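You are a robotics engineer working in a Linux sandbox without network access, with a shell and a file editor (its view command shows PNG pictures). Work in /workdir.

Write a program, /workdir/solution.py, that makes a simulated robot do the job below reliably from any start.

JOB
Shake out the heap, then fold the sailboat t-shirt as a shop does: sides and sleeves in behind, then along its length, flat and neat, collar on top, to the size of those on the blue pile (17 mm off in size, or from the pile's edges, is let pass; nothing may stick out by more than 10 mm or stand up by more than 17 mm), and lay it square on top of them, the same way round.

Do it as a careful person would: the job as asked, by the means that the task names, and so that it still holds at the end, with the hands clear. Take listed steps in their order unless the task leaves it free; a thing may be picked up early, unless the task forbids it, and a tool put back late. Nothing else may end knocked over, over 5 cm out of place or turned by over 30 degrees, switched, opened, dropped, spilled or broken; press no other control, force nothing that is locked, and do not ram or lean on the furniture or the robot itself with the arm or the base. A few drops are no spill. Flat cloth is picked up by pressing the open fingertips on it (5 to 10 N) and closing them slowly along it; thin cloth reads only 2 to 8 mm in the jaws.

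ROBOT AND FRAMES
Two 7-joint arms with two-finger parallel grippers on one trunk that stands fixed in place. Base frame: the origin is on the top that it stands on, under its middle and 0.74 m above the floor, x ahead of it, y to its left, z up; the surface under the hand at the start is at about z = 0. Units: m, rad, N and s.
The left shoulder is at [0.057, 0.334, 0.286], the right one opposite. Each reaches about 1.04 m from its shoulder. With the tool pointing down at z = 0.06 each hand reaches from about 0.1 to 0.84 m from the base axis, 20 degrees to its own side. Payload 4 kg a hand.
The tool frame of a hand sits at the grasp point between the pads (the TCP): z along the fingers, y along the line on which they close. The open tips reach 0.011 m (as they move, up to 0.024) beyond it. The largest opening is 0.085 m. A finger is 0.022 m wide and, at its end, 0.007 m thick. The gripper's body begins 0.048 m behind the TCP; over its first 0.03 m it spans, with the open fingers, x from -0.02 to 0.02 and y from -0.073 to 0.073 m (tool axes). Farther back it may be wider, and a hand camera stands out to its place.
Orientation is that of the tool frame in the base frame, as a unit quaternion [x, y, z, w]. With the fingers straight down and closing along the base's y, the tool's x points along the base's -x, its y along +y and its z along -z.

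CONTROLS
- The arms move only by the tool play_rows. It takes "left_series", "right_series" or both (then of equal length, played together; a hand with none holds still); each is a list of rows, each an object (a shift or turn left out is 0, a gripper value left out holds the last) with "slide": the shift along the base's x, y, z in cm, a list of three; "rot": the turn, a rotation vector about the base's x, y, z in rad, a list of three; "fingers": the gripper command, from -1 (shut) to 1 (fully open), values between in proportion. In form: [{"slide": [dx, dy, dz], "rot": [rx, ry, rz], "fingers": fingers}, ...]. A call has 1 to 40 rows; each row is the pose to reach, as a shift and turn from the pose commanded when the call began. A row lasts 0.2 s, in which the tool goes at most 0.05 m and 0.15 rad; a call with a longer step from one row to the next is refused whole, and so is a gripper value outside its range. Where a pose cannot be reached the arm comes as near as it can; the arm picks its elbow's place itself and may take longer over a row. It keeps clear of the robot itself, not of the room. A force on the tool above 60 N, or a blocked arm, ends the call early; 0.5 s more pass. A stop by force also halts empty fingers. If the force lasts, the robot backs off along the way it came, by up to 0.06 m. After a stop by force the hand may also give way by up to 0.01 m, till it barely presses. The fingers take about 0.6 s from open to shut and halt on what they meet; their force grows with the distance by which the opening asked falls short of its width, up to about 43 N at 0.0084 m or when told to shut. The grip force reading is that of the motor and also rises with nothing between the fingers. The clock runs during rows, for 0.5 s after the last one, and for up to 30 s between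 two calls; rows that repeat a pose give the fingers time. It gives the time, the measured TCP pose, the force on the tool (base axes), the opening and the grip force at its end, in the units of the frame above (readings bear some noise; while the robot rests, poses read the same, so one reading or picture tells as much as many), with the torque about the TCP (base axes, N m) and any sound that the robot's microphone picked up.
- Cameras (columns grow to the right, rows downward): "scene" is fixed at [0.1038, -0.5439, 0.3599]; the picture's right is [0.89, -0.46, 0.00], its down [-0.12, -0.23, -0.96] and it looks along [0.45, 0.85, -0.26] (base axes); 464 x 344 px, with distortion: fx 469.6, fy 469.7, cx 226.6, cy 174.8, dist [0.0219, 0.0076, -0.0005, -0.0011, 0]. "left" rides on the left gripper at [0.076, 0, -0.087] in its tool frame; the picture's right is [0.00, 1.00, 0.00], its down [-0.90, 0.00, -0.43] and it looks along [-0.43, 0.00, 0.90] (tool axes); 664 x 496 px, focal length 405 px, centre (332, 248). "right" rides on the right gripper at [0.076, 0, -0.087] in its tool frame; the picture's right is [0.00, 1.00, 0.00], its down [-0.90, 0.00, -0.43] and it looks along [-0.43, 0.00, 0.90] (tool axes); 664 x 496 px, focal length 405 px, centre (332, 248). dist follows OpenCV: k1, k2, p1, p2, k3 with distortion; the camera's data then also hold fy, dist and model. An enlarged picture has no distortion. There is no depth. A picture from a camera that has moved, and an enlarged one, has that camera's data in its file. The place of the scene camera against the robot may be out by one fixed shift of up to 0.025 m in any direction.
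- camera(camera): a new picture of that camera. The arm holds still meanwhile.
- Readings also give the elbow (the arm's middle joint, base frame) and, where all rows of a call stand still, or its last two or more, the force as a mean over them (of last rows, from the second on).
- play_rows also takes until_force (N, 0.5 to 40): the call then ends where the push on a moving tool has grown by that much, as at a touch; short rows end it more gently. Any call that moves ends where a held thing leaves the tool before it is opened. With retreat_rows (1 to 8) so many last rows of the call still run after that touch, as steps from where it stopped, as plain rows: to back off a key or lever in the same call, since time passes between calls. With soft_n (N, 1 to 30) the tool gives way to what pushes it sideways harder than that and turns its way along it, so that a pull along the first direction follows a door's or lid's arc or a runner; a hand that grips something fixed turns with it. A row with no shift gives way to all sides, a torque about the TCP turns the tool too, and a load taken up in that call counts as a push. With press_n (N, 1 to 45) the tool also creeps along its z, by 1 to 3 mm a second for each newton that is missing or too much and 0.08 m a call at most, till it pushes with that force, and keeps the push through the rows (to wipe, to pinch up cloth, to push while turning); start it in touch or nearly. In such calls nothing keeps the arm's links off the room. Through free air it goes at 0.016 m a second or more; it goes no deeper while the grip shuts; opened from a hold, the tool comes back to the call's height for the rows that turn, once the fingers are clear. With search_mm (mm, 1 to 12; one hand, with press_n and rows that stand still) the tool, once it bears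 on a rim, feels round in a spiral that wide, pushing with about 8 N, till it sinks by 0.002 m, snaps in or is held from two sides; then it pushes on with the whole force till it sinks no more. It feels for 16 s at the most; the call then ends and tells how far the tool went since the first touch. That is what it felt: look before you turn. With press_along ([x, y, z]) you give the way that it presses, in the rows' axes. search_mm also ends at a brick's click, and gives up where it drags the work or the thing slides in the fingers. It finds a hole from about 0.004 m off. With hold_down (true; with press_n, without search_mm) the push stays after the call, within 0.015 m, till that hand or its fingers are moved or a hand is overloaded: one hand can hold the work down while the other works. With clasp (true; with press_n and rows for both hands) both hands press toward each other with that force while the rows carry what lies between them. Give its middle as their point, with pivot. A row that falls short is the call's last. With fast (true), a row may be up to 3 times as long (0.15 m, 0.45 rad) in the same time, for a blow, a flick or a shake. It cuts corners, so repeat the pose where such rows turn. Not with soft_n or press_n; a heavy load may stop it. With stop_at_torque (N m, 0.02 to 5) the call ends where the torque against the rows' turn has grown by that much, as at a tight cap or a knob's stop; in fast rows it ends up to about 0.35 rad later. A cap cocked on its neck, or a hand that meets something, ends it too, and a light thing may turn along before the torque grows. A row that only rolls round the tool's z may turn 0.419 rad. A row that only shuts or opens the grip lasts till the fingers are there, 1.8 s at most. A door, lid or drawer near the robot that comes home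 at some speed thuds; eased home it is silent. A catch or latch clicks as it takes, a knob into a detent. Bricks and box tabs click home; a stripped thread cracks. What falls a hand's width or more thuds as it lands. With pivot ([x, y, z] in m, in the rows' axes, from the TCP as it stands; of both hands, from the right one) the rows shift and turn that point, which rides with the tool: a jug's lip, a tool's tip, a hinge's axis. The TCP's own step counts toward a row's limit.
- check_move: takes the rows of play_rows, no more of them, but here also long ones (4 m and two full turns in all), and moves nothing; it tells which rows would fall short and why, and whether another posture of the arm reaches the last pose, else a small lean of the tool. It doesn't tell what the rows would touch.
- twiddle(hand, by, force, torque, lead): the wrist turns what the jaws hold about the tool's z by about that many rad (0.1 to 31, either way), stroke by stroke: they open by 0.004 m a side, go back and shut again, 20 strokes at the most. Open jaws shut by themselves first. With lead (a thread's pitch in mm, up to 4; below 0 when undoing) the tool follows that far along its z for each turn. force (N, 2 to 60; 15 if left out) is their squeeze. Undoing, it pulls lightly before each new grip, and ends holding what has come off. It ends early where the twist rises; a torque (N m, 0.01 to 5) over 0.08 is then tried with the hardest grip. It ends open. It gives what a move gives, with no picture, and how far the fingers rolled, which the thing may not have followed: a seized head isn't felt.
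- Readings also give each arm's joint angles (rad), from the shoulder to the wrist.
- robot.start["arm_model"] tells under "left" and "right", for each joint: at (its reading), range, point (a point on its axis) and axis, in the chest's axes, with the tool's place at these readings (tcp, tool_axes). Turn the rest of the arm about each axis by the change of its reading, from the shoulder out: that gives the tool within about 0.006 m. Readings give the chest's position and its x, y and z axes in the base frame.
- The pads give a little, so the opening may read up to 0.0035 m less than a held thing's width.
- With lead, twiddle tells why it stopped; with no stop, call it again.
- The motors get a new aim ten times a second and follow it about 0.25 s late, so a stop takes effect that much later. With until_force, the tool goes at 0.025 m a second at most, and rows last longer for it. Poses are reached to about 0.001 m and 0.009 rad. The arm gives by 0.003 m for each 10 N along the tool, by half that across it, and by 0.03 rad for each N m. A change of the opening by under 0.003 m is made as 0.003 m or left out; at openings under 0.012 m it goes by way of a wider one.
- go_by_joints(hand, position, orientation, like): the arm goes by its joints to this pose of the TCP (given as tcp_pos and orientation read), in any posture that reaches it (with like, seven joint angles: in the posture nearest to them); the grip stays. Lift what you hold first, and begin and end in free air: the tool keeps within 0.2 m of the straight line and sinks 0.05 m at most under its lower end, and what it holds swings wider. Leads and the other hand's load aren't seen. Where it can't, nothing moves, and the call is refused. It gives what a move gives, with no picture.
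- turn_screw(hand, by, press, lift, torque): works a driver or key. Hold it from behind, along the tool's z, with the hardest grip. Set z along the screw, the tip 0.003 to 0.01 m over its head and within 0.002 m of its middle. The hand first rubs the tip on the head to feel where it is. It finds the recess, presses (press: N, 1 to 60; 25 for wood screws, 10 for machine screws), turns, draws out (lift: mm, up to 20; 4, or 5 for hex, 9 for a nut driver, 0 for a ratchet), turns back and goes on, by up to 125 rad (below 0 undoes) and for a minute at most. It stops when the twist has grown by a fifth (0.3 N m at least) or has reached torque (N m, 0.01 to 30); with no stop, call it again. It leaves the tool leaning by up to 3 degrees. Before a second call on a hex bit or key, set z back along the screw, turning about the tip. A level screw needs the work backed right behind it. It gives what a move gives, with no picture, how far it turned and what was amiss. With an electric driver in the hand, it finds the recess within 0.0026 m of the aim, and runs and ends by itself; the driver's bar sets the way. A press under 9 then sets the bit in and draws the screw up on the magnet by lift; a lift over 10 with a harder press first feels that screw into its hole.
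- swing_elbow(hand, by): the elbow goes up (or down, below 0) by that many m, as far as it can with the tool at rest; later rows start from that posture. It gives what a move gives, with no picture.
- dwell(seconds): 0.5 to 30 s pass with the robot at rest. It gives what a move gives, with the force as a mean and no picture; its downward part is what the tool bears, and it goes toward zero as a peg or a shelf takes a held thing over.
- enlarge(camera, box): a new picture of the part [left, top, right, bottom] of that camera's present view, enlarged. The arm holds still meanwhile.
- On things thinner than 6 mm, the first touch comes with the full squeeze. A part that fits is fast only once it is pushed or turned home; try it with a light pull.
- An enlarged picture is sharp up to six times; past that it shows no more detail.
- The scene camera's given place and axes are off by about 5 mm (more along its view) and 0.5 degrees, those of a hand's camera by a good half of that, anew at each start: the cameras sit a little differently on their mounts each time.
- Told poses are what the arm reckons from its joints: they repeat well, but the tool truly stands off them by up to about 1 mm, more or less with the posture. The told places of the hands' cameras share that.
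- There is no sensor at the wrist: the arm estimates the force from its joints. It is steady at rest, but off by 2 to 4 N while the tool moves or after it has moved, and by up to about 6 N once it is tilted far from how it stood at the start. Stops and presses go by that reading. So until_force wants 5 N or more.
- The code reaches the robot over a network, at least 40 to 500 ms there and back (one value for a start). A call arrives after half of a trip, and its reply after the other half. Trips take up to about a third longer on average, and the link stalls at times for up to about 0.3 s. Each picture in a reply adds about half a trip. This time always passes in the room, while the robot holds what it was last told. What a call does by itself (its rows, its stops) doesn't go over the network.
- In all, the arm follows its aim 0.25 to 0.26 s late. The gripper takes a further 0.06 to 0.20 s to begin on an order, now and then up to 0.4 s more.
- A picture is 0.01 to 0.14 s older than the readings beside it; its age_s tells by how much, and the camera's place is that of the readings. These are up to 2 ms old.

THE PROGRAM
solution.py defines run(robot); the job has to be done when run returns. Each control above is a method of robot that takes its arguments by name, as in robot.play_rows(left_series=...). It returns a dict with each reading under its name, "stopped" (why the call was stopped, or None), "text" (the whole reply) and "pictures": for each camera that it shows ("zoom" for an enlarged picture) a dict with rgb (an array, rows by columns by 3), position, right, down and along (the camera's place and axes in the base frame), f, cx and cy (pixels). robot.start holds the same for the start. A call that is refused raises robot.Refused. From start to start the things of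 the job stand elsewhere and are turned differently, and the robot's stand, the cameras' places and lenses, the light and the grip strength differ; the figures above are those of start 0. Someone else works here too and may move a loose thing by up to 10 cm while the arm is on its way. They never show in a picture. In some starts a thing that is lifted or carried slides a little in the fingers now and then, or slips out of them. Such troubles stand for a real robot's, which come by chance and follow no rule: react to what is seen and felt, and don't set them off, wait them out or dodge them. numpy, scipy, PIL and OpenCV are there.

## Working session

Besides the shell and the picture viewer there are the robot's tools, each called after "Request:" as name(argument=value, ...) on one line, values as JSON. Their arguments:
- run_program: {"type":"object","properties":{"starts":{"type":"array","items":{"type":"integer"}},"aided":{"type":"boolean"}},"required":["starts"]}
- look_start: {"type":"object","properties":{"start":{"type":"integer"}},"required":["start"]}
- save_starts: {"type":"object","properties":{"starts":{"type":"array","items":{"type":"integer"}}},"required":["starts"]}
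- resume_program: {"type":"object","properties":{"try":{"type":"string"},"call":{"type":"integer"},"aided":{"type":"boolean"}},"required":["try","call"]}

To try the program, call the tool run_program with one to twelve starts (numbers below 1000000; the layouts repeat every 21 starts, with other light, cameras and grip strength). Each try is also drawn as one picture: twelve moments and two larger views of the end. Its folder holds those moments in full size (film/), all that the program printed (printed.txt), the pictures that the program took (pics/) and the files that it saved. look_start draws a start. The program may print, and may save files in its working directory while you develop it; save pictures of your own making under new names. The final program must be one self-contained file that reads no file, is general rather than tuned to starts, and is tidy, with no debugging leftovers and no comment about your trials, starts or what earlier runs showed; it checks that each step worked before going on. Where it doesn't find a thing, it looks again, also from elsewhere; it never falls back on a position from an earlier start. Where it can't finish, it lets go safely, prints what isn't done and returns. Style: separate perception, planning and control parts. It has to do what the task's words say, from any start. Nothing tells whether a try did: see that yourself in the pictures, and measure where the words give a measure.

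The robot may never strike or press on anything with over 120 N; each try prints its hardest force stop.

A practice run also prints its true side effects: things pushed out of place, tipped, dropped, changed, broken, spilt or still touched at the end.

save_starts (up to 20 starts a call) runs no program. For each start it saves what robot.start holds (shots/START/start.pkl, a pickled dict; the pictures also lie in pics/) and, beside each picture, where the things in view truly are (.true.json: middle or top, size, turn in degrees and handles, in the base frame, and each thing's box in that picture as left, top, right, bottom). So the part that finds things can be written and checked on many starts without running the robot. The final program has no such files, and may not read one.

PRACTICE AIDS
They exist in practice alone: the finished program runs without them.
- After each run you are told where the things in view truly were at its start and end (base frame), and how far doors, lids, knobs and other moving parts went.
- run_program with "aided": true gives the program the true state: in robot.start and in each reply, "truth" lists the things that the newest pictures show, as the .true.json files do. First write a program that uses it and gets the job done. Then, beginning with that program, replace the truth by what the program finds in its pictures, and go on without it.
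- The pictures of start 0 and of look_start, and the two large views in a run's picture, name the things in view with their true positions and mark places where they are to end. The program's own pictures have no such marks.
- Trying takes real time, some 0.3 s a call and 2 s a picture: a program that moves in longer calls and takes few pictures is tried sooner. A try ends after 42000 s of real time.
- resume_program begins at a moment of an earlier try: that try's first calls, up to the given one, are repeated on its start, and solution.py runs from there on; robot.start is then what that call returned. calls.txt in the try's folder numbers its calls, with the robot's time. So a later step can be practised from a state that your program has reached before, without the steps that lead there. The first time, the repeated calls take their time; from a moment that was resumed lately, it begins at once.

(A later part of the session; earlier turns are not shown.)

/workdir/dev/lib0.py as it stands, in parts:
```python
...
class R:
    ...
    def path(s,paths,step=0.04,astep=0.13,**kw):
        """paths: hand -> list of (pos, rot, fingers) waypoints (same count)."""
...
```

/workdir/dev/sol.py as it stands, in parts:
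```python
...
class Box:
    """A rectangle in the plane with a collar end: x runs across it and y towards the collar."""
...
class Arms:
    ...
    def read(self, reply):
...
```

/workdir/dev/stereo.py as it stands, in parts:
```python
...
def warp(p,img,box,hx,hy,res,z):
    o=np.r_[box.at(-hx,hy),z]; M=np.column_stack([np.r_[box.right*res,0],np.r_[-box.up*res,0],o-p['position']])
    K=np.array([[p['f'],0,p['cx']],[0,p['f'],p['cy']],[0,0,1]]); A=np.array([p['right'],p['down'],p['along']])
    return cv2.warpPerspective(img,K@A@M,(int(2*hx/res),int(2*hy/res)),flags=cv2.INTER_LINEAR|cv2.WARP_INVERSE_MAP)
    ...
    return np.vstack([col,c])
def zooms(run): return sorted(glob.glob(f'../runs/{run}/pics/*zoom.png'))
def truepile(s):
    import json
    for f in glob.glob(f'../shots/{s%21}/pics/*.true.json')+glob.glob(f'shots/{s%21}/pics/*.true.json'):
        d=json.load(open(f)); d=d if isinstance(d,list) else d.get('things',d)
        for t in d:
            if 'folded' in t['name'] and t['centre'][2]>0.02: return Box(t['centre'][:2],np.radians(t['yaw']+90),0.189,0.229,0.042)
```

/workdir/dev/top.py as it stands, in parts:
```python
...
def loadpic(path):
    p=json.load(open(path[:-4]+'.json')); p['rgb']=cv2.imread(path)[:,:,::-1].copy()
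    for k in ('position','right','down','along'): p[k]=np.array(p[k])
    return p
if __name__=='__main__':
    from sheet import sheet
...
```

Request:
run_program(starts=[24,28,218,32,222,34,227,228,21,25,30,23], aided=true)

```text
start 24: the program ran to its end; ended at 210 s after 151 calls; force stops 0; side effects: none; picture: runs/015_start24/film.png
truly, at the start (base frame, m): sailboat t-shirt middle [0.602, -0.077, 0.032], its own corners (two of the hem, then the upper outer ends) [[0.681, -0.073, 0.001], [0.609, -0.081, 0.001], [0.552, 0.021, 0.001], [0.657, -0.154, 0.001]], the middle of its top edge [0.518, -0.055, 0.005], 21% lying open; folded t-shirt middle [0.394, 0.252, 0.031], turned -166.0 degrees; folded t-shirt middle [0.406, 0.242, 0.01], turned -169.0 degrees
truly, at the end (base frame, m): sailboat t-shirt middle [0.391, 0.275, 0.054], its own corners (two of the hem, then the upper outer ends) [[0.438, 0.195, 0.052], [0.386, 0.174, 0.05], [0.331, 0.263, 0.055], [0.432, 0.288, 0.055]], the middle of its top edge [0.408, 0.167, 0.046], 29% lying open; folded t-shirt middle [0.394, 0.254, 0.031], turned -168.0 degrees; folded t-shirt middle [0.406, 0.243, 0.01], turned -170.0 degrees

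start 28: the program ran to its end; ended at 239 s after 173 calls; force stops 0; side effects: none; picture: runs/015_start28/film.png
truly, at the start (base frame, m): sailboat t-shirt middle [0.598, -0.029, 0.032], its own corners (two of the hem, then the upper outer ends) [[0.677, -0.038, 0.001], [0.605, -0.033, 0.001], [0.566, 0.077, 0.001], [0.64, -0.114, 0.001]], the middle of its top edge [0.52, 0.008, 0.005], 21% lying open; folded t-shirt middle [0.345, 0.228, 0.031], turned 158.0 degrees; folded t-shirt middle [0.35, 0.219, 0.01], turned 155.0 degrees
truly, at the end (base frame, m): sailboat t-shirt middle [0.351, 0.25, 0.056], its own corners (two of the hem, then the upper outer ends) [[0.351, 0.165, 0.061], [0.288, 0.196, 0.059], [0.301, 0.26, 0.05], [0.404, 0.236, 0.051]], the middle of its top edge [0.325, 0.163, 0.059], 28% lying open; folded t-shirt middle [0.345, 0.228, 0.031], turned 158.0 degrees; folded t-shirt middle [0.35, 0.219, 0.01], turned 155.0 degrees

start 218: the program ran to its end; ended at 223 s after 167 calls; force stops 0; side effects: none; picture: runs/015_start218/film.png
truly, at the start (base frame, m): sailboat t-shirt middle [0.635, -0.042, 0.032], its own corners (two of the hem, then the upper outer ends) [[0.71, -0.067, 0.001], [0.64, -0.047, 0.001], [0.626, 0.069, 0.001], [0.657, -0.133, 0.001]], the middle of its top edge [0.566, 0.011, 0.005], 21% lying open; folded t-shirt middle [0.487, 0.206, 0.031], turned -179.0 degrees; folded t-shirt middle [0.491, 0.196, 0.01], turned 178.0 degrees
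truly, at the end (base frame, m): sailboat t-shirt middle [0.456, 0.285, 0.048], its own corners (two of the hem, then the upper outer ends) [[0.526, 0.198, 0.053], [0.52, 0.317, 0.068], [0.446, 0.241, 0.064], [0.456, 0.374, 0.029]], the middle of its top edge [0.353, 0.249, 0.035], 27% lying open; folded t-shirt middle [0.487, 0.19, 0.031], turned -179.0 degrees; folded t-shirt middle [0.491, 0.191, 0.01], turned 178.0 degrees

start 32: the program ran to its end; ended at 169 s after 121 calls; force stops 0; side effects: none; picture: runs/015_start32/film.png
truly, at the start (base frame, m): sailboat t-shirt middle [0.464, -0.034, 0.032], its own corners (two of the hem, then the upper outer ends) [[0.544, -0.034, 0.001], [0.471, -0.038, 0.001], [0.421, 0.067, 0.001], [0.515, -0.114, 0.001]], the middle of its top edge [0.382, -0.007, 0.005], 21% lying open; folded t-shirt middle [0.314, 0.26, 0.031], turned -173.0 degrees; folded t-shirt middle [0.324, 0.249, 0.01], turned -175.0 degrees
truly, at the end (base frame, m): sailboat t-shirt middle [0.392, -0.006, 0.013], its own corners (two of the hem, then the upper outer ends) [[0.42, 0.096, 0.006], [0.339, 0.082, 0.006], [0.317, -0.005, 0.017], [0.457, 0.009, 0.01]], the middle of its top edge [0.371, 0.106, 0.002], 31% lying open; folded t-shirt middle [0.314, 0.26, 0.031], turned -173.0 degrees; folded t-shirt middle [0.324, 0.249, 0.01], turned -175.0 degrees

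start 222: the program ran to its end; ended at 330 s after 223 calls; force stops 0; side effects: none; picture: runs/015_start222/film.png
truly, at the start (base frame, m): sailboat t-shirt middle [0.646, -0.05, 0.032], its own corners (two of the hem, then the upper outer ends) [[0.725, -0.05, 0.001], [0.652, -0.054, 0.001], [0.601, 0.051, 0.001], [0.696, -0.13, 0.001]], the middle of its top edge [0.563, -0.023, 0.005], 21% lying open; folded t-shirt middle [0.521, 0.256, 0.031], turned -174.0 degrees; folded t-shirt middle [0.529, 0.244, 0.01], turned -177.0 degrees
truly, at the end (base frame, m): sailboat t-shirt middle [0.46, 0.26, 0.049], its own corners (two of the hem, then the upper outer ends) [[0.473, 0.121, 0.041], [0.342, 0.199, 0.003], [0.364, 0.285, 0.006], [0.447, 0.337, 0.043]], the middle of its top edge [0.446, 0.178, 0.071], 28% lying open; folded t-shirt middle [0.521, 0.256, 0.031], turned -174.0 degrees; folded t-shirt middle [0.529, 0.244, 0.01], turned -177.0 degrees

start 34: the program ran to its end; ended at 157 s after 131 calls; force stops 0; side effects: none; picture: runs/015_start34/film.png
truly, at the start (base frame, m): sailboat t-shirt middle [0.507, -0.057, 0.032], its own corners (two of the hem, then the upper outer ends) [[0.586, -0.067, 0.001], [0.513, -0.061, 0.001], [0.478, 0.05, 0.001], [0.546, -0.143, 0.001]], the middle of its top edge [0.429, -0.018, 0.005], 21% lying open; folded t-shirt middle [0.292, 0.247, 0.031], turned -165.0 degrees; folded t-shirt middle [0.304, 0.237, 0.01], turned -168.0 degrees
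truly, at the end (base frame, m): sailboat t-shirt middle [0.405, -0.016, 0.012], its own corners (two of the hem, then the upper outer ends) [[0.447, 0.082, 0.006], [0.339, 0.074, 0.009], [0.388, -0.007, 0.01], [0.472, 0.002, 0.019]], the middle of its top edge [0.377, 0.096, 0.002], 31% lying open; folded t-shirt middle [0.292, 0.247, 0.031], turned -165.0 degrees; folded t-shirt middle [0.304, 0.237, 0.01], turned -168.0 degrees

start 227: the program ran to its end; ended at 240 s after 137 calls; force stops 0; side effects: none; picture: runs/015_start227/film.png
truly, at the start (base frame, m): sailboat t-shirt middle [0.275, -0.418, 0.032], its own corners (two of the hem, then the upper outer ends) [[0.276, -0.497, 0.001], [0.271, -0.424, 0.001], [0.375, -0.372, 0.001], [0.196, -0.47, 0.001]], the middle of its top edge [0.301, -0.335, 0.005], 21% lying open; folded t-shirt middle [0.571, -0.204, 0.031], turned 97.0 degrees; folded t-shirt middle [0.56, -0.213, 0.01], turned 94.0 degrees
truly, at the end (base frame, m): sailboat t-shirt middle [0.459, 0.016, 0.014], its own corners (two of the hem, then the upper outer ends) [[0.498, -0.056, 0.006], [0.52, -0.038, 0.026], [0.537, 0.02, 0.012], [0.422, -0.005, 0.011]], the middle of its top edge [0.545, -0.047, 0.002], 27% lying open; folded t-shirt middle [0.571, -0.204, 0.031], turned 97.0 degrees; folded t-shirt middle [0.56, -0.213, 0.01], turned 94.0 degrees

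start 228: the program ran to its end; ended at 208 s after 135 calls; force stops 0; side effects: none; picture: runs/015_start228/film.png
truly, at the start (base frame, m): sailboat t-shirt middle [0.62, -0.055, 0.032], its own corners (two of the hem, then the upper outer ends) [[0.699, -0.048, 0.001], [0.627, -0.059, 0.001], [0.567, 0.041, 0.001], [0.678, -0.13, 0.001]], the middle of its top edge [0.536, -0.036, 0.005], 21% lying open; folded t-shirt middle [0.437, 0.267, 0.031], turned 176.0 degrees; folded t-shirt middle [0.436, 0.257, 0.01], turned 173.0 degrees
truly, at the end (base frame, m): sailboat t-shirt middle [0.487, 0.33, 0.058], its own corners (two of the hem, then the upper outer ends) [[0.484, 0.341, 0.099], [0.455, 0.373, 0.069], [0.411, 0.316, 0.056], [0.549, 0.351, 0.049]], the middle of its top edge [0.479, 0.394, 0.077], 18% lying open; folded t-shirt middle [0.437, 0.267, 0.031], turned 176.0 degrees; folded t-shirt middle [0.436, 0.257, 0.01], turned 173.0 degrees

start 21: the program ran to its end; ended at 219 s after 158 calls; force stops 0; side effects: none; picture: runs/015_start21/film.png
truly, at the start (base frame, m): sailboat t-shirt middle [0.446, -0.018, 0.032], its own corners (two of the hem, then the upper outer ends) [[0.524, -0.003, 0.001], [0.453, -0.02, 0.001], [0.385, 0.074, 0.001], [0.51, -0.087, 0.001]], the middle of its top edge [0.36, -0.006, 0.005], 21% lying open; folded t-shirt middle [0.266, 0.206, 0.031], turned -165.0 degrees; folded t-shirt middle [0.278, 0.196, 0.01], turned -168.0 degrees
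truly, at the end (base frame, m): sailboat t-shirt middle [0.399, -0.128, 0.005], its own corners (two of the hem, then the upper outer ends) [[0.286, -0.371, 0.007], [0.596, -0.32, 0.009], [0.553, -0.027, 0.009], [0.169, -0.05, 0.007]], the middle of its top edge [0.368, 0.068, 0.002], 94% lying open

start 25: the program ran to its end; ended at 52 s after 35 calls; force stops 0; side effects: none; picture: runs/015_start25/film.png
truly, at the start (base frame, m): sailboat t-shirt middle [0.443, -0.03, 0.032], its own corners (two of the hem, then the upper outer ends) [[0.52, -0.009, 0.001], [0.45, -0.032, 0.001], [0.374, 0.056, 0.001], [0.513, -0.094, 0.001]], the middle of its top edge [0.356, -0.025, 0.005], 21% lying open; folded t-shirt middle [0.259, 0.216, 0.031], turned -169.0 degrees; folded t-shirt middle [0.272, 0.206, 0.01], turned -171.0 degrees
truly, at the end (base frame, m): sailboat t-shirt middle [0.443, -0.03, 0.032], its own corners (two of the hem, then the upper outer ends) [[0.52, -0.009, 0.001], [0.45, -0.032, 0.001], [0.374, 0.056, 0.001], [0.513, -0.094, 0.001]], the middle of its top edge [0.356, -0.025, 0.005], 21% lying open; folded t-shirt middle [0.259, 0.216, 0.031], turned -169.0 degrees; folded t-shirt middle [0.272, 0.206, 0.01], turned -171.0 degrees

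start 30: the program ran to its end; ended at 211 s after 153 calls; force stops 0; side effects: none; picture: runs/015_start30/film.png
truly, at the start (base frame, m): sailboat t-shirt middle [0.536, -0.044, 0.032], its own corners (two of the hem, then the upper outer ends) [[0.613, -0.027, 0.001], [0.543, -0.046, 0.001], [0.471, 0.046, 0.001], [0.602, -0.111, 0.001]], the middle of its top edge [0.449, -0.034, 0.005], 20% lying open; folded t-shirt middle [0.375, 0.197, 0.031], turned 176.0 degrees; folded t-shirt middle [0.374, 0.187, 0.01], turned 174.0 degrees
truly, at the end (base frame, m): sailboat t-shirt middle [0.377, 0.204, 0.054], its own corners (two of the hem, then the upper outer ends) [[0.42, 0.091, 0.051], [0.332, 0.1, 0.055], [0.314, 0.208, 0.061], [0.44, 0.224, 0.05]], the middle of its top edge [0.366, 0.111, 0.047], 31% lying open; folded t-shirt middle [0.374, 0.187, 0.01], turned 174.0 degrees

start 23: the program ran to its end; ended at 269 s after 175 calls; force stops 0; side effects: none; picture: runs/015_start23/film.png
truly, at the start (base frame, m): sailboat t-shirt middle [0.579, -0.032, 0.032], its own corners (two of the hem, then the upper outer ends) [[0.658, -0.039, 0.001], [0.585, -0.036, 0.001], [0.544, 0.073, 0.001], [0.622, -0.116, 0.001]], the middle of its top edge [0.499, 0.003, 0.005], 21% lying open; folded t-shirt middle [0.35, 0.158, 0.031], turned 153.0 degrees; folded t-shirt middle [0.354, 0.149, 0.01], turned 151.0 degrees
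truly, at the end (base frame, m): sailboat t-shirt middle [0.377, 0.163, 0.048], its own corners (two of the hem, then the upper outer ends) [[0.508, 0.086, 0.015], [0.429, 0.062, 0.047], [0.307, 0.166, 0.049], [0.408, 0.143, 0.052]], the middle of its top edge [0.29, 0.072, 0.043], 35% lying open; folded t-shirt middle [0.35, 0.158, 0.031], turned 153.0 degrees; folded t-shirt middle [0.354, 0.149, 0.01], turned 151.0 degrees
```

```bash
cd /workdir && for s in 24 28 218 32 222 34 227 228 21 25 30 23; do echo "== $s"; grep -E '^(V |Not|The|Trace|[A-Za-z]*Error|JAWS|HELD|STACK|PACKET|FLAT|DID False|done)' runs/015_start$s/log.txt | cut -c1-150 | sed 's/array//g' | awk '/^JAWS/{printf "J%s%s ",$2,$3; next} /^HELD/{printf "H%s%s; ",$2,$3; next} {print}' ; done
```

```text
== 24
V 24 {'S': {}} 13:25:03
J[0.0068,0.0054] H[0.0065,0.0051]; J[0.0027,0.0037] H[0.0024,0.0031]; FLAT True 0.324 0.44 [-0.03  -0.031] [([0.163, 0.205, 0.195]), ([0.161, 0.2  , 0.189])]
J[0.0027,0.0024] H[0.0027,0.0024]; J[0.0027,0.0024] H[0.0027,0.0024]; J[0.0024,0.0041] H[0.0024,0.0031]; PACKET [-0.002  0.107] -0.03951658825487314 0.21911556831981072 0.2365742052404228
J[0.0071,0.0031] H[0.0075,0.0031]; STACK 133 [ 0.007  0.009 -0.024  0.008] 0.063 0.013 ['it is not square on the pile']
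STACK 147 [ 0.009  0.014 -0.014  0.006] 0.07 0.007 ['it is not the size of the pile']
Not done: the shirt is on the pile, but it is not the size of the pile.
done 14:29:45
== 28
V 28 {'S': {'skew': 0.4}, 'LENGTH_SKEW': 0.37, 'HEAP_TURNS': ([1.571, 1.571])} 13:25:01
J[0.0043,0.0073] H[0.0043,0.004]; J[0.002,0.004] H[0.0017,0.004]; FLAT True 0.323 0.444 [-0.027 -0.032] [([0.165, 0.207, 0.193]), ([0.162, 0.194, 0.201])]
J[0.0033,0.0026] H[0.0033,0.0026]; J[0.004,0.0023] H[0.004,0.0023]; J[0.002,0.0026] H[0.002,0.0026]; PACKET [-0.001  0.105] -0.009638792347895997 0.21351036547966085 0.2398421522689167
J[0.0023,0.0003] H[0.0023,0.0003]; DID False 131 14:21:12
J[0.0036,0.0033] H[0.0033,0.0026]; STACK 155 [ 0.011  0.007 -0.022  0.002] 0.068 0.023 ['it is not the size of the pile', 'it is not square on the pile', 'a part of it stands up']
STACK 169 [ 0.009  0.012 -0.018  0.003] 0.073 0.014 ['it is not the size of the pile', 'it is not square on the pile']
Not done: the shirt is on the pile, but it is not the size of the pile and it is not square on the pile.
done 14:34:17
== 218
V 218 {'S': {'lean': 0.0, 'end_lean': 0.8}, 'CHEST_LINE': 0.0115} 13:25:43
J[0.0044,0.0053] H[0.004,0.0048]; J[0.0024,0.0033] H[0.0024,0.0033]; FLAT True 0.329 0.442 [-0.028 -0.035] [([0.165, 0.211, 0.194]), ([0.162, 0.207, 0.194])]
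J[0.0029,0.0024] H[0.0029,0.0024]; J[0.0024,0.0024] H[0.0024,0.0024]; J[0.0024,0.0029] H[0.0024,0.0029]; PACKET [-0.001  0.11 ] -0.03208491698172189 0.21771381711789145 0.23664227657165826
J[0.0,0.0015] H[0.0,0.0015]; DID False 123 14:18:40
J[0.0015,0.002] H[0.0015,0.002]; STACK 150 [ 0.044 -0.001 -0.056  0.052] 0.074 0.023 ['the print is not on top', 'it is not the size of the pile', 'it is not square on the pile', 'a p
Not done: no free way for the arms was found.
done 14:29:36
== 32
V 32 {'S': {'lean': 0.25, 'opening': 0.06}, 'HEAP_TURNS': ([1.571, 1.571]), 'SLEEVE_BELOW_COLLAR': 0.105} 13:25:42
J[0.0053,0.0067] H[0.0048,0.0036]; J[0.0032,0.0057] H[0.0027,0.0027]; FLAT True 0.322 0.435 [-0.03  -0.033] [([0.164, 0.206, 0.193]), ([0.162, 0.192, 0.188])]
J[0.0023,0.004] H[0.0023,0.0036]; J[0.0023,0.0036] H[0.0023,0.0032]; J[0.0023,0.0032] H[0.0023,0.0032]; Not done: the arms cannot go on.
done 14:17:34
== 222
V 222 {'S': {'depth': 0.042, 'opening': 0.045}, 'HEM_BELOW_COLLAR': 0.02, 'CHEST_LINE': 0.0055} 13:25:04
J[0.0065,0.0072] H[0.0065,0.0068]; J[0.0021,0.0047] H[0.0021,0.0029]; FLAT True 0.326 0.445 [-0.025 -0.029] [([0.165, 0.202, 0.188]), ([0.163, 0.205, 0.199])]
J[0.004,0.0025] H[0.0029,0.0025]; J[0.0029,0.0025] H[0.0029,0.0025]; J[0.0068,0.0055] H[0.0032,0.0051]; PACKET [-0.003  0.101] -0.009793609515290846 0.21271797671962422 0.25743353210383274
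J[0.0,0.0061] H[0.0,0.0061]; DID False 154 14:27:10
J[0.0,0.0032] H[0.0,0.0032]; DID False 173 14:30:45
J[0.0011,0.0025] H[0.0,0.0025]; STACK 204 [ 0.069 -0.066  0.01   0.014] 0.079 0.028 ['the print is not on top', 'it is not the size of the pile', 'it is not square on the pile', 'a p
STACK 219 [ 0.069 -0.066  0.01   0.014] 0.079 0.026 ['the print is not on top', 'it is not the size of the pile', 'it is not square on the pile', 'a p
Not done: the shirt is on the pile, but the print is not on top and it is not the size of the pile and it is not square on the pile and a part of it s
done 14:40:57
== 34
V 34 {'S': {'run': 0.0, 'end_lean': 0.8, 'skew': 0.4}, 'HEAP_TURNS': ([1.571, 1.571]), 'LENGTH_SKEW': 0.37} 13:25:47
J[0.0047,0.0065] H[0.0047,0.0065]; J[0.0031,0.0029] H[0.0031,0.0023]; FLAT True 0.322 0.435 [-0.033 -0.031] [([0.161, 0.204, 0.184]), ([0.161, 0.205, 0.209])]
J[0.0031,0.0031] H[0.0031,0.0031]; J[0.0023,0.0016] H[0.0021,0.0016]; J[0.0023,0.0057] H[0.0023,0.0036]; Not done: no free way for the arms was found.
done 14:21:02
== 227
V 227 {'S': {'depth': 0.042, 'opening': 0.05, 'lean': 0.25, 'end_lean': 0.8}, 'HEM_BELOW_COLLAR': 0.02} 13:25:45
J[0.0084,0.0077] H[0.0079,0.0048]; J[0.0033,0.0035] H[0.0029,0.0035]; FLAT True 0.324 0.439 [-0.026 -0.03 ] [([0.162, 0.202, 0.184]), ([0.162, 0.198, 0.2  ])]
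J[0.0024,0.0024] H[0.0024,0.0024]; J[0.0029,0.0033] H[0.0029,0.0033]; J[0.0024,0.0033] H[0.0024,0.0033]; PACKET [-0.     0.111] 0.02519172302229622 0.21424205449517353 0.23389063763057516
J[0.0029,0.0033] Not done: a move ended early (stopped in row 4 (right hand): the held thing left the tool; the commanded pose is now the measured one).
done 14:28:40
== 228
V 228 {'S': {'run': 0.024, 'x': 0.06}, 'SLEEVE_BELOW_COLLAR': 0.105, 'CHEST_LINE': 0.0115} 13:25:46
J[0.0077,0.0064] H[0.004,0.0059]; J[0.0029,0.0033] H[0.0029,0.0033]; FLAT True 0.325 0.434 [-0.027 -0.034] [([0.164, 0.199, 0.207]), ([0.161, 0.197, 0.194])]
J[0.004,0.0029] H[0.0035,0.0024]; J[0.0033,0.0033] H[0.0033,0.0024]; J[0.0033,0.004] H[0.0033,0.0035]; PACKET [-0.001  0.104] -0.026521638756805466 0.2149369341078044 0.23535356252874085
J[0.0064,0.0064] Not done: a move ended early (stopped in row 21 (right hand): the held thing left the tool; the commanded pose is now the measured one).
done 14:35:14
== 21
V 21 {'S': {'depth': 0.056, 'opening': 0.065}, 'HEAP_TURNS': ([1.571, 1.571])} 13:25:03
J[0.0065,0.0036] H[0.0043,0.0031]; J[0.0029,0.0036] H[0.0029,0.0031]; J[0.0048,0.0031] H[0.0043,0.0031]; J[0.0024,0.0029] H[0.0024,0.0029]; Not done: the arms cannot make the move.
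done 14:30:07
== 25
V 25 {'S': {'x': 0.074, 'skew': 0.4, 'end_lean': 0.8}, 'SLEEVE_BELOW_COLLAR': 0.14} 13:25:02
Not done: the arms cannot make the move.
done 13:28:11
== 30
V 30 {'P2': 1, 'LENGTH_SKEW': 0.37} 13:25:46
J[0.004,0.0053] H[0.0036,0.0053]; J[0.0027,0.0027] H[0.0027,0.0027]; FLAT True 0.325 0.439 [-0.028 -0.035] [([0.164, 0.204, 0.188]), ([0.162, 0.195, 0.187])]
J[0.0032,0.004] H[0.0032,0.0036]; J[0.0023,0.0032] H[0.0023,0.0032]; J[0.0017,0.0017] H[0.0017,0.0017]; J[0.0017,0.0021] H[0.0013,0.0017]; STACK 135 [ 0.011  0.022  0.005 -0.013] 0.067 0.012 ['it is not the size of the pile', 'it is not square on the pile']
STACK 149 [ 0.011  0.022  0.005 -0.013] 0.065 0.009 ['it is not the size of the pile', 'it is not square on the pile']
Not done: the shirt is on the pile, but it is not the size of the pile and it is not square on the pile.
done 14:26:06
== 23
V 23 {'S': {}, 'HEAP_TURNS': ([1.571, 1.571])} 13:25:03
J[0.0043,0.0084] H[0.0041,0.0052]; J[0.002,0.0041] H[0.002,0.0035]; FLAT True 0.326 0.443 [-0.028 -0.032] [([0.162, 0.205, 0.194]), ([0.164, 0.196, 0.205])]
J[0.0041,0.0029] H[0.0041,0.0029]; J[0.0032,0.002] H[0.0032,0.002]; J[0.002,0.002] H[0.002,0.002]; PACKET [-0.001  0.105] -0.010735275562202329 0.20336469747887304 0.24543158630849338
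J[0.0043,0.0035] H[0.0043,0.0032]; STACK 156 [ 0.004  0.06  -0.022  0.025] 0.066 0.011 ['it is not the size of the pile', 'it is not square on the pile']
STACK 171 [ 0.005  0.061 -0.022  0.026] 0.065 0.008 ['it is not the size of the pile', 'it is not square on the pile']
Not done: the shirt is on the pile, but it is not the size of the pile and it is not square on the pile.
done 14:33:15
```

```bash
cd /workdir/dev && cat > runview.py <<'EOF'
import re,sys,glob,os,numpy as np,cv2
from sol import *
from stereo import warp,truepile,heights,show
from top import loadpic
def nums(t): return [float(x) for x in re.findall(r'-?\d+\.?\d*(?:e[-+]?\d+)?',t)]
class Run:
    def __init__(s,name):
        s.name=name; s.dir=f'/workdir/runs/{name}'; s.L=open(s.dir+'/log.txt').read().split('\n'); s.start=int(name.split('start')[-1])
        s.zoom={}; fs=sorted(glob.glob(s.dir+'/pics/*zoom.png'),key=lambda f:int(os.path.basename(f).split('_')[0])); ns=[int(l.split()[0][1:]) for l in s.L if l.startswith('#') and ' enlarge ' in l]
        s.zoom=dict(zip(ns,fs)); s.ev=[]; n=0
        for l in s.L:
            if l.startswith('#'): n=int(l.split()[0][1:])
            elif l and l.split()[0].isupper(): s.ev.append((l.split()[0],n,l))
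        g=lambda k:[e for e in s.ev if e[0]==k]; s.g=g
        if g('SITE'): v=nums(g('SITE')[0][2]); s.site=Box(v[:2],v[2],0.32,0.44)
        if g('BODY'): b=nums(g('BODY')[0][2]); s.body=Box(s.site.at(b[0],b[1]),s.site.angle+b[2],b[3],b[4])
        s.pile=truepile(s.start)
    def last(s,n,k=1): return [s.zoom[m] for m in sorted(s.zoom) if m<=n][-k:]
    def at(s,key,i=0,k=1): e=s.g(key); return s.last(e[i][1],k) if e else None
def pic(f,box,hx,hy,res=0.001,z=0.006):
    W,H=int(2*hx/res),int(2*hy/res)
    if f is None: return np.zeros((H,W,3),'u1')
    p=loadpic(f); im=warp(p,p['rgb'],box,hx,hy,res,z)[:,:,::-1].astype('f4'); return np.clip(im*125/np.median(im[im.sum(2)>0]),0,255).astype('u1').copy()
def mark(im,hx,hy,res,x,y0,y1,col=(255,255,255)):
    P=lambda a,b:(int(round((a+hx)/res)),int(round((hy-b)/res))); cv2.rectangle(im,P(-x,y1),P(x,y0),col,1); return im
def label(im,t): cv2.putText(im,str(t),(3,14),0,0.5,(0,255,255),1); return im
def grid(ims,n):
    ims=ims+[np.zeros_like(ims[0])]*(-len(ims)%n); return np.vstack([np.hstack(ims[i:i+n]) for i in range(0,len(ims),n)])
if __name__=='__main__':
    b,what=sys.argv[1:3]; R=[Run(f'{b}_start{s}') for s in sys.argv[3:]]; ims=[]
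    for r in R:
        if what=='flat' and r.g('BODY'): ims.append(label(pic(r.at('BODY')[0],r.body,0.26,0.25,0.0015),r.start))
        if what=='strip' and r.g('STRIP'): ims.append(label(mark(pic(r.at('STRIP')[0],r.body,0.14,0.25,0.001,0.01),0.14,0.25,0.001,0.0945,-0.22,0.22),r.start))
        if what=='packet' and r.g('PACKET'): ims.append(label(mark(pic(r.at('PACKET')[0],Box(r.body.at(0,0.107),r.body.angle,0,0),0.14,0.15,0.0008,0.014),0.14,0.15,0.0008,0.0945,-0.1145,0.1145),r.start))
        if what in('final','first') and r.g('STACK'): ims.append(label(mark(pic(r.at('STACK',-1 if what=='final' else 0,2)[0],r.pile,0.14,0.16,0.0008,0.056),0.14,0.16,0.0008,0.0945,-0.1145,0.1145),r.start))
    cv2.imwrite('/workdir/view/a.png',grid(ims,{'strip':6}.get(what,5 if len(ims) in(5,9,10) else 4)))
EOF
S="24 28 218 32 222 34 227 228 30 23"; python runview.py 015 strip $S; cp ../view/a.png ../view/b.png; python runview.py 015 packet $S; cp ../view/a.png ../view/c.png; python runview.py 015 first $S
```

```text
(no output)
```

View /workdir/view/b.png

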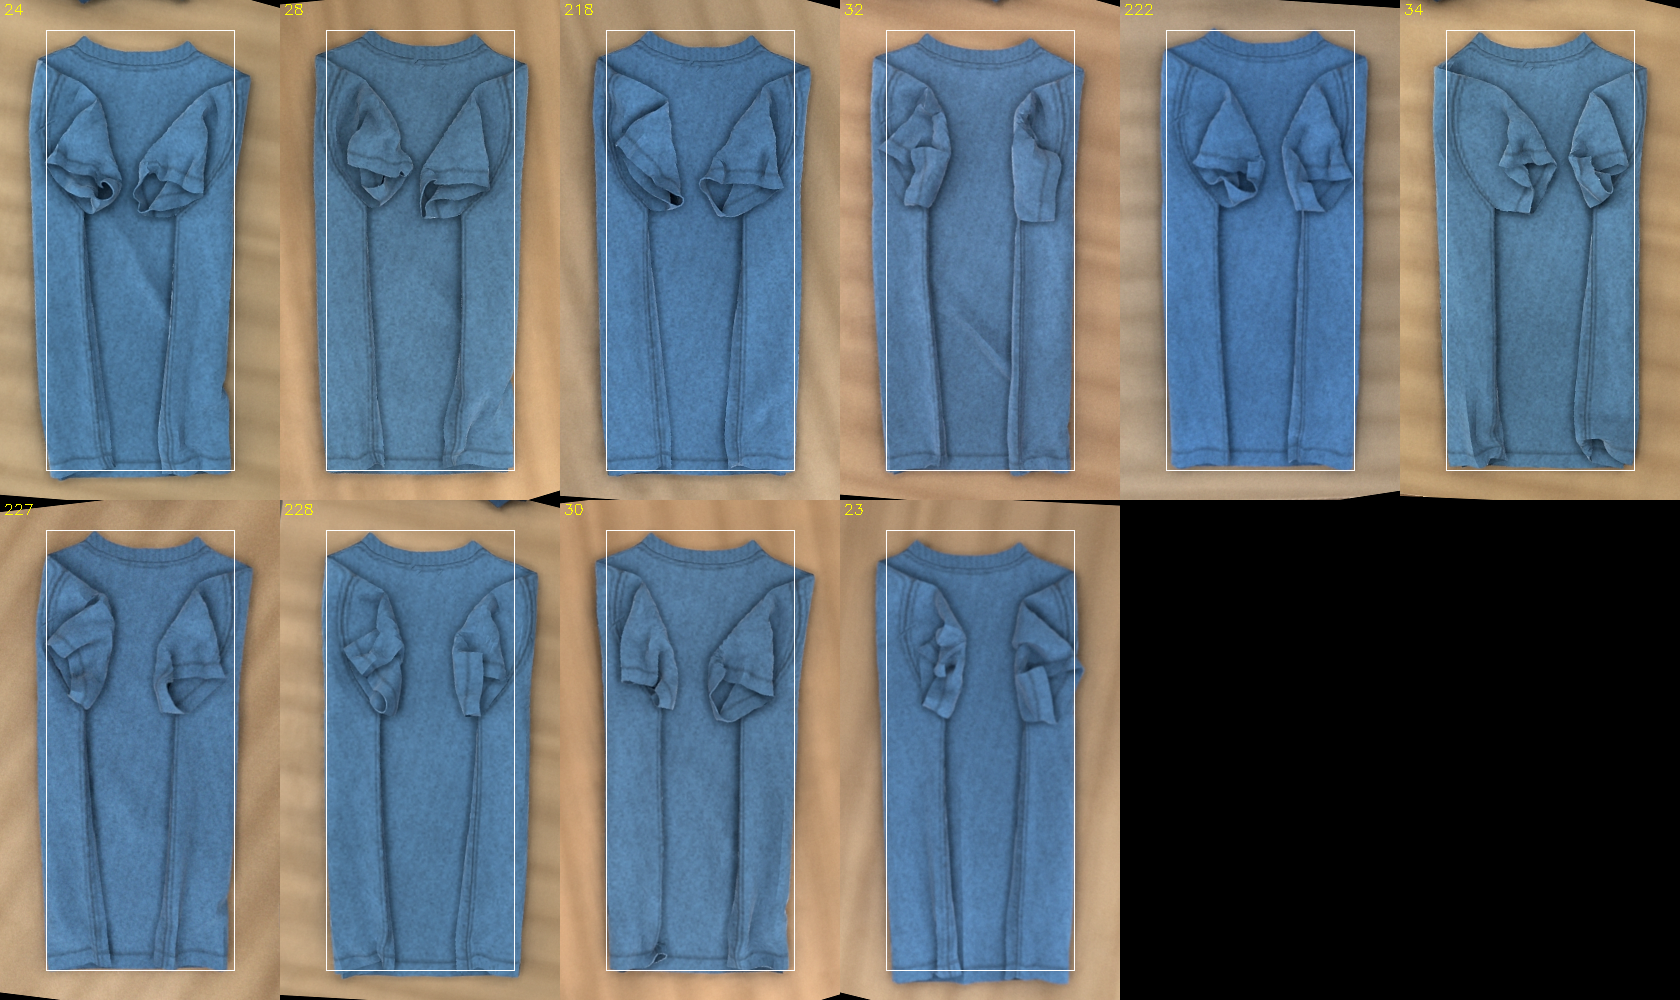

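View /workdir/view/c.png

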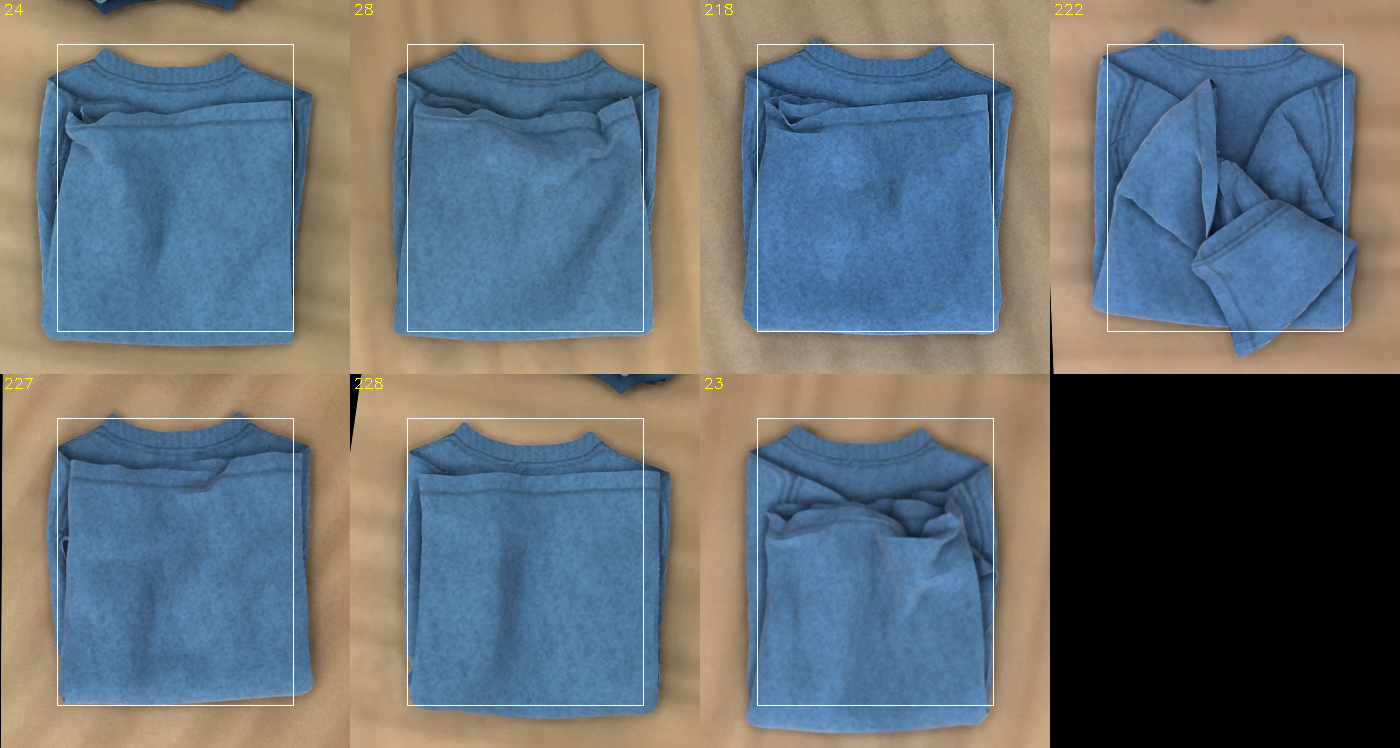

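View /workdir/view/a.png

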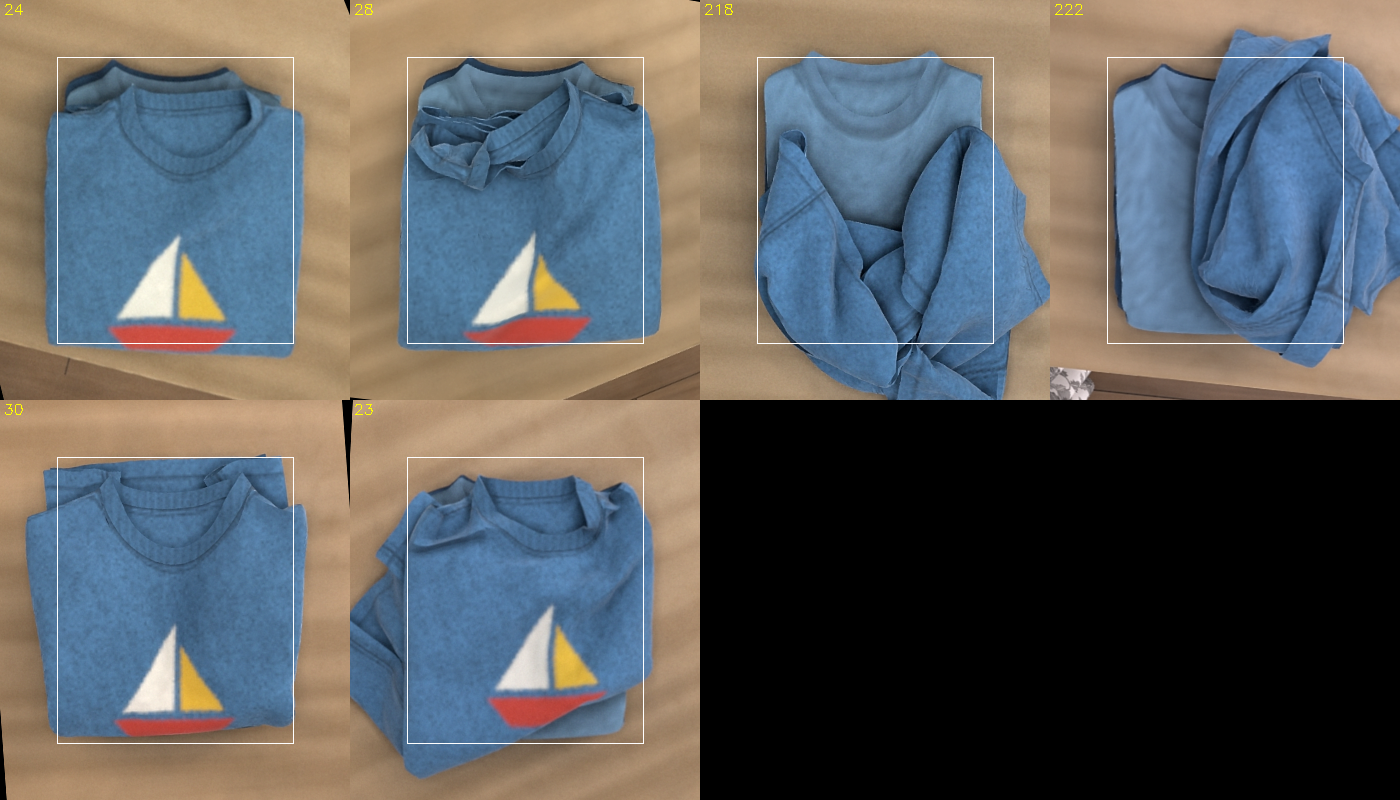

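```bash
cd /workdir && for s in 228 227; do grep -A12 '^PACKET' runs/015_start$s/log.txt | tail -1 >/dev/null; awk '/^PACKET/{f=1} f' runs/015_start$s/log.txt | grep -E '^(#.*play_rows|PLAN|HOVER)' | cut -c1-330 | sed 's/q=\[[^]]*\]//g; s/e=\[[^]]*\]//g' | tail -8; done; for s in 32 34 25 21; do echo == $s; tail -14 runs/015_start$s/log.txt | grep -v STATE | cut -c1-420 | sed 's/e=\[[^]]*\]//g; s/F=\[[^]]*\]//g' | tail -7; done
```

```text
HOVER [0.002 0.    0.027 0.   ]
#126 play_rows n=2 {} real=15 t=194.9 l:[0.492, 0.094, 0.032] w=0.0504 g=0.0 F=[-2.0, 0.1, 1.4]   r:[0.371, 0.08, 0.032] w=0.0499 g=0.0 F=[0.8, 1.1, 1.2]  
#127 play_rows n=6 {'press_n': 7.0, 'press_along': [0, 0, -1]} real=52 t=196.8 l:[0.495, 0.08, 0.03] w=0.0161 g=0.5 F=[-2.9, 1.5, 8.9]   r:[0.372, 0.068, 0.03] w=0.0165 g=0.8 F=[1.1, 1.5, 8.6]  
#128 play_rows n=2 {} real=43 t=198.0 l:[0.496, 0.071, 0.031] w=0.0064 g=12.8 F=[-2.2, 3.1, 7.8]   r:[0.374, 0.058, 0.031] w=0.0064 g=7.4 F=[-0.1, 2.7, 8.4]  
#130 play_rows n=35 {} real=130 t=203.0 l:[0.503, 0.339, 0.275] w=0.0048 g=7.7 F=[-1.8, 0.0, 0.8]   r:[0.377, 0.328, 0.274] w=0.0000 g=23.9 F=[0.7, 0.2, 1.6]   !! stopped in row 21 (right hand): the held thing le
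#132 play_rows n=5 {} real=48 t=205.0 l:[0.502, 0.339, 0.113] w=0.0048 g=7.7 F=[-0.4, 1.6, 1.4]   r:[0.376, 0.328, 0.113] w=0.0000 g=23.3 F=[0.9, -1.1, 2.3]  
#133 play_rows n=2 {} real=39 t=206.5 l:[0.503, 0.339, 0.114] w=0.0396 g=0.1 F=[-0.1, -0.4, 0.6]   r:[0.376, 0.328, 0.112] w=0.0400 g=0.0 F=[0.6, -1.1, 2.7]  
#135 play_rows n=3 {} real=28 t=208.2 l:[0.502, 0.339, 0.204] w=0.0396 g=0.0 F=[-0.6, -0.3, 0.4]   r:[0.377, 0.328, 0.202] w=0.0400 g=0.1 F=[0.6, -3.8, 2.7]  
HOVER [0.002 0.    0.    0.   ]
#128 play_rows n=2 {} real=18 t=228.7 l:[0.535, -0.028, 0.036] w=0.0504 g=0.0 F=[1.7, 1.1, 1.3]   r:[0.412, -0.102, 0.036] w=0.0499 g=0.0 F=[-0.8, 0.4, 0.9]  
#129 play_rows n=6 {'press_n': 7.0, 'press_along': [0, 0, -1]} real=88 t=231.2 l:[0.528, -0.018, 0.028] w=0.0167 g=1.0 F=[3.2, -3.4, 7.0]   r:[0.406, -0.09, 0.028] w=0.0167 g=0.8 F=[0.1, -2.5, 9.3]  
#130 play_rows n=2 {} real=82 t=233.1 l:[0.522, -0.007, 0.027] w=0.0029 g=26.7 F=[0.7, 1.1, 5.1]   r:[0.401, -0.082, 0.029] w=0.0033 g=4.0 F=[-1.0, -0.8, 9.7]  
#132 play_rows n=39 {} real=95 t=234.9 l:[0.521, -0.006, 0.148] w=0.0029 g=26.6 F=[1.2, 1.5, 0.0]   r:[0.399, -0.085, 0.146] w=0.0000 g=22.2 F=[-0.9, 0.1, 1.1]   !! stopped in row 4 (right hand): the held thing l
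#134 play_rows n=1 {} real=56 t=236.3 l:[0.521, -0.006, 0.112] w=0.0024 g=26.7 F=[1.5, 1.8, 0.3]   r:[0.4, -0.084, 0.112] w=0.0000 g=21.5 F=[-0.4, -1.1, 0.8]  
#135 play_rows n=2 {} real=40 t=237.9 l:[0.521, -0.006, 0.113] w=0.0405 g=0.0 F=[1.1, 1.8, 0.6]   r:[0.4, -0.084, 0.112] w=0.0400 g=0.1 F=[-0.4, -1.1, 0.8]  
#137 play_rows n=3 {} real=6 t=240.4 l:[0.521, -0.006, 0.203] w=0.0405 g=0.1 F=[2.1, 2.3, 0.7]   r:[0.399, -0.085, 0.203] w=0.0400 g=0.1 F=[-0.6, -0.7, 0.1]  
== 32
#117 swing_elbow n=0 {'hand': 'right', 'by': 0.027900634773537308} real=3 t=166.1 r:[0.317, 0.213, 0.456] w=0.0853 g=0.1  q=[0.9, 0.6, -0.4, 0.5, 0.2, 1.7, 0.4]  !! right hand out of reach, approached as far as the arm can: row 1
#118 check_move n=2 {} real=1 t=None !! right hand would fall short: row 2 (row 2: the arm would meet the other arm; short by 0.029 m and 0.0 rad; no clear posture reaches the last pose from here)
#119 play_rows n=2 {} real=4 t=167.7 l:[0.238, 0.052, 0.223] w=0.0403 g=0.1  q=[0.4, 0.2, -0.8, 2.0, 0.2, 1.0, -0.2]  r:[0.317, 0.213, 0.456] w=0.0403 g=0.1  q=[0.9, 0.6, -0.4, 0.5, 0.2, 1.7, 0.4] 
#120 check_move n=1 {} real=0 t=None
#121 play_rows n=1 {} real=2 t=168.6 l:[0.238, 0.052, 0.223] w=0.0403 g=0.0  q=[0.4, 0.2, -0.8, 2.0, 0.2, 1.0, -0.2]  r:[0.317, 0.213, 0.456] w=0.0403 g=0.1  q=[0.9, 0.6, -0.4, 0.5, 0.2, 1.7, 0.4] 
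Not done: the arms cannot go on.
done 14:17:34
== 34
#127 swing_elbow n=0 {'hand': 'right', 'by': 0.02106762649642289} real=2 t=155.2 r:[0.368, -0.4, 0.224] w=0.0848 g=0.1  q=[0.2, 0.2, 0.4, 1.9, 0.0, 1.1, -0.1]  !! right hand out of reach, approached as far as the arm can: row 1
#128 check_move n=2 {} real=0 t=None !! left hand would fall short: row 2 (row 2: joint 1 at its end (1 is at the shoulder); short by 0.03 m and 0.052 rad; another posture of the arm reaches the last pose)
#129 play_rows n=2 {} real=3 t=156.6 l:[0.366, 0.085, 0.333] w=0.0403 g=0.1  q=[3.0, -0.2, 2.1, 1.6, 0.3, 1.3, -1.0]  r:[0.368, -0.4, 0.223] w=0.0403 g=0.0  q=[0.2, 0.2, 0.4, 1.9, 0.0, 1.1, -0.1] 
#130 check_move n=1 {} real=0 t=None
#131 play_rows n=1 {} real=2 t=157.4 l:[0.366, 0.085, 0.333] w=0.0403 g=0.1  q=[3.0, -0.2, 2.1, 1.6, 0.3, 1.3, -1.0]  r:[0.368, -0.4, 0.224] w=0.0403 g=0.0  q=[0.2, 0.2, 0.4, 1.9, 0.0, 1.1, -0.1] 
Not done: no free way for the arms was found.
done 14:21:02
== 25
#32 check_move n=29 {} real=9 t=None !! left hand would fall short: row 27, 28, 29 (row 27: the arm would meet the other arm; short by 0.038 m and 0.0 rad; no clear posture reaches the last pose from here; it does with the tool turned by [0.175, -0.175, 0.052] rad about the base axes)
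right hand would fall short: row 18, 19, 20, 21, 22, 23, 24, 25, 26, 27, 28, 29 (row 18: joint 6, 7 at its end (1 is at the shoulder); short by 0.005 m and 0.768 rad; another posture of the arm reaches the last pose)
#33 play_rows n=2 {} real=4 t=48.9 l:[0.377, 0.057, 0.068] w=0.0403 g=0.0  q=[0.7, 0.6, 0.0, 1.9, -0.0, 0.6, 0.0]  r:[0.521, -0.096, 0.068] w=0.0403 g=0.0  q=[0.3, 0.8, -0.3, 1.6, 0.2, 0.8, 2.5] 
#34 check_move n=4 {} real=2 t=None
#35 play_rows n=4 {} real=6 t=51.4 l:[0.377, 0.057, 0.204] w=0.0403 g=0.0  q=[0.7, 0.4, 0.0, 1.8, -0.0, 1.0, -0.0]  r:[0.521, -0.096, 0.204] w=0.0399 g=0.1  q=[0.3, 0.6, -0.3, 1.4, 0.2, 1.2, 2.6] 
Not done: the arms cannot make the move.
done 13:28:11
== 21
#154 swing_elbow n=0 {'hand': 'right', 'by': 0.023658619915440698} real=4 t=215.7 r:[0.544, -0.337, 0.131] w=0.0403 g=0.1  q=[-0.1, 0.7, -0.2, 1.5, 0.2, 1.1, 2.3]  !! right hand out of reach, approached as far as the arm can: row 1
#155 check_move n=4 {} real=1 t=None !! left hand would fall short: row 2, 3, 4 (row 2: the arm would meet the other arm; short by 0.008 m and 0.017 rad; no clear posture reaches the last pose from here; it does with the tool turned by [-0.262, -0.035, 0.017] rad about the base axes)
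#156 play_rows n=2 {} real=8 t=217.7 l:[0.315, -0.265, 0.206] w=0.0396 g=0.0  q=[1.2, 0.8, 0.3, 1.0, -0.3, 1.3, -0.7]  r:[0.544, -0.337, 0.131] w=0.0403 g=0.1  q=[-0.1, 0.7, -0.2, 1.5, 0.2, 1.1, 2.3] 
#157 check_move n=2 {} real=1 t=None
#158 play_rows n=2 {} real=4 t=219.1 l:[0.315, -0.265, 0.206] w=0.0396 g=0.1  q=[1.2, 0.8, 0.3, 1.0, -0.3, 1.3, -0.7]  r:[0.544, -0.337, 0.204] w=0.0403 g=0.0  q=[-0.2, 0.6, -0.3, 1.4, 0.2, 1.3, 2.4] 
Not done: the arms cannot make the move.
done 14:30:07
```

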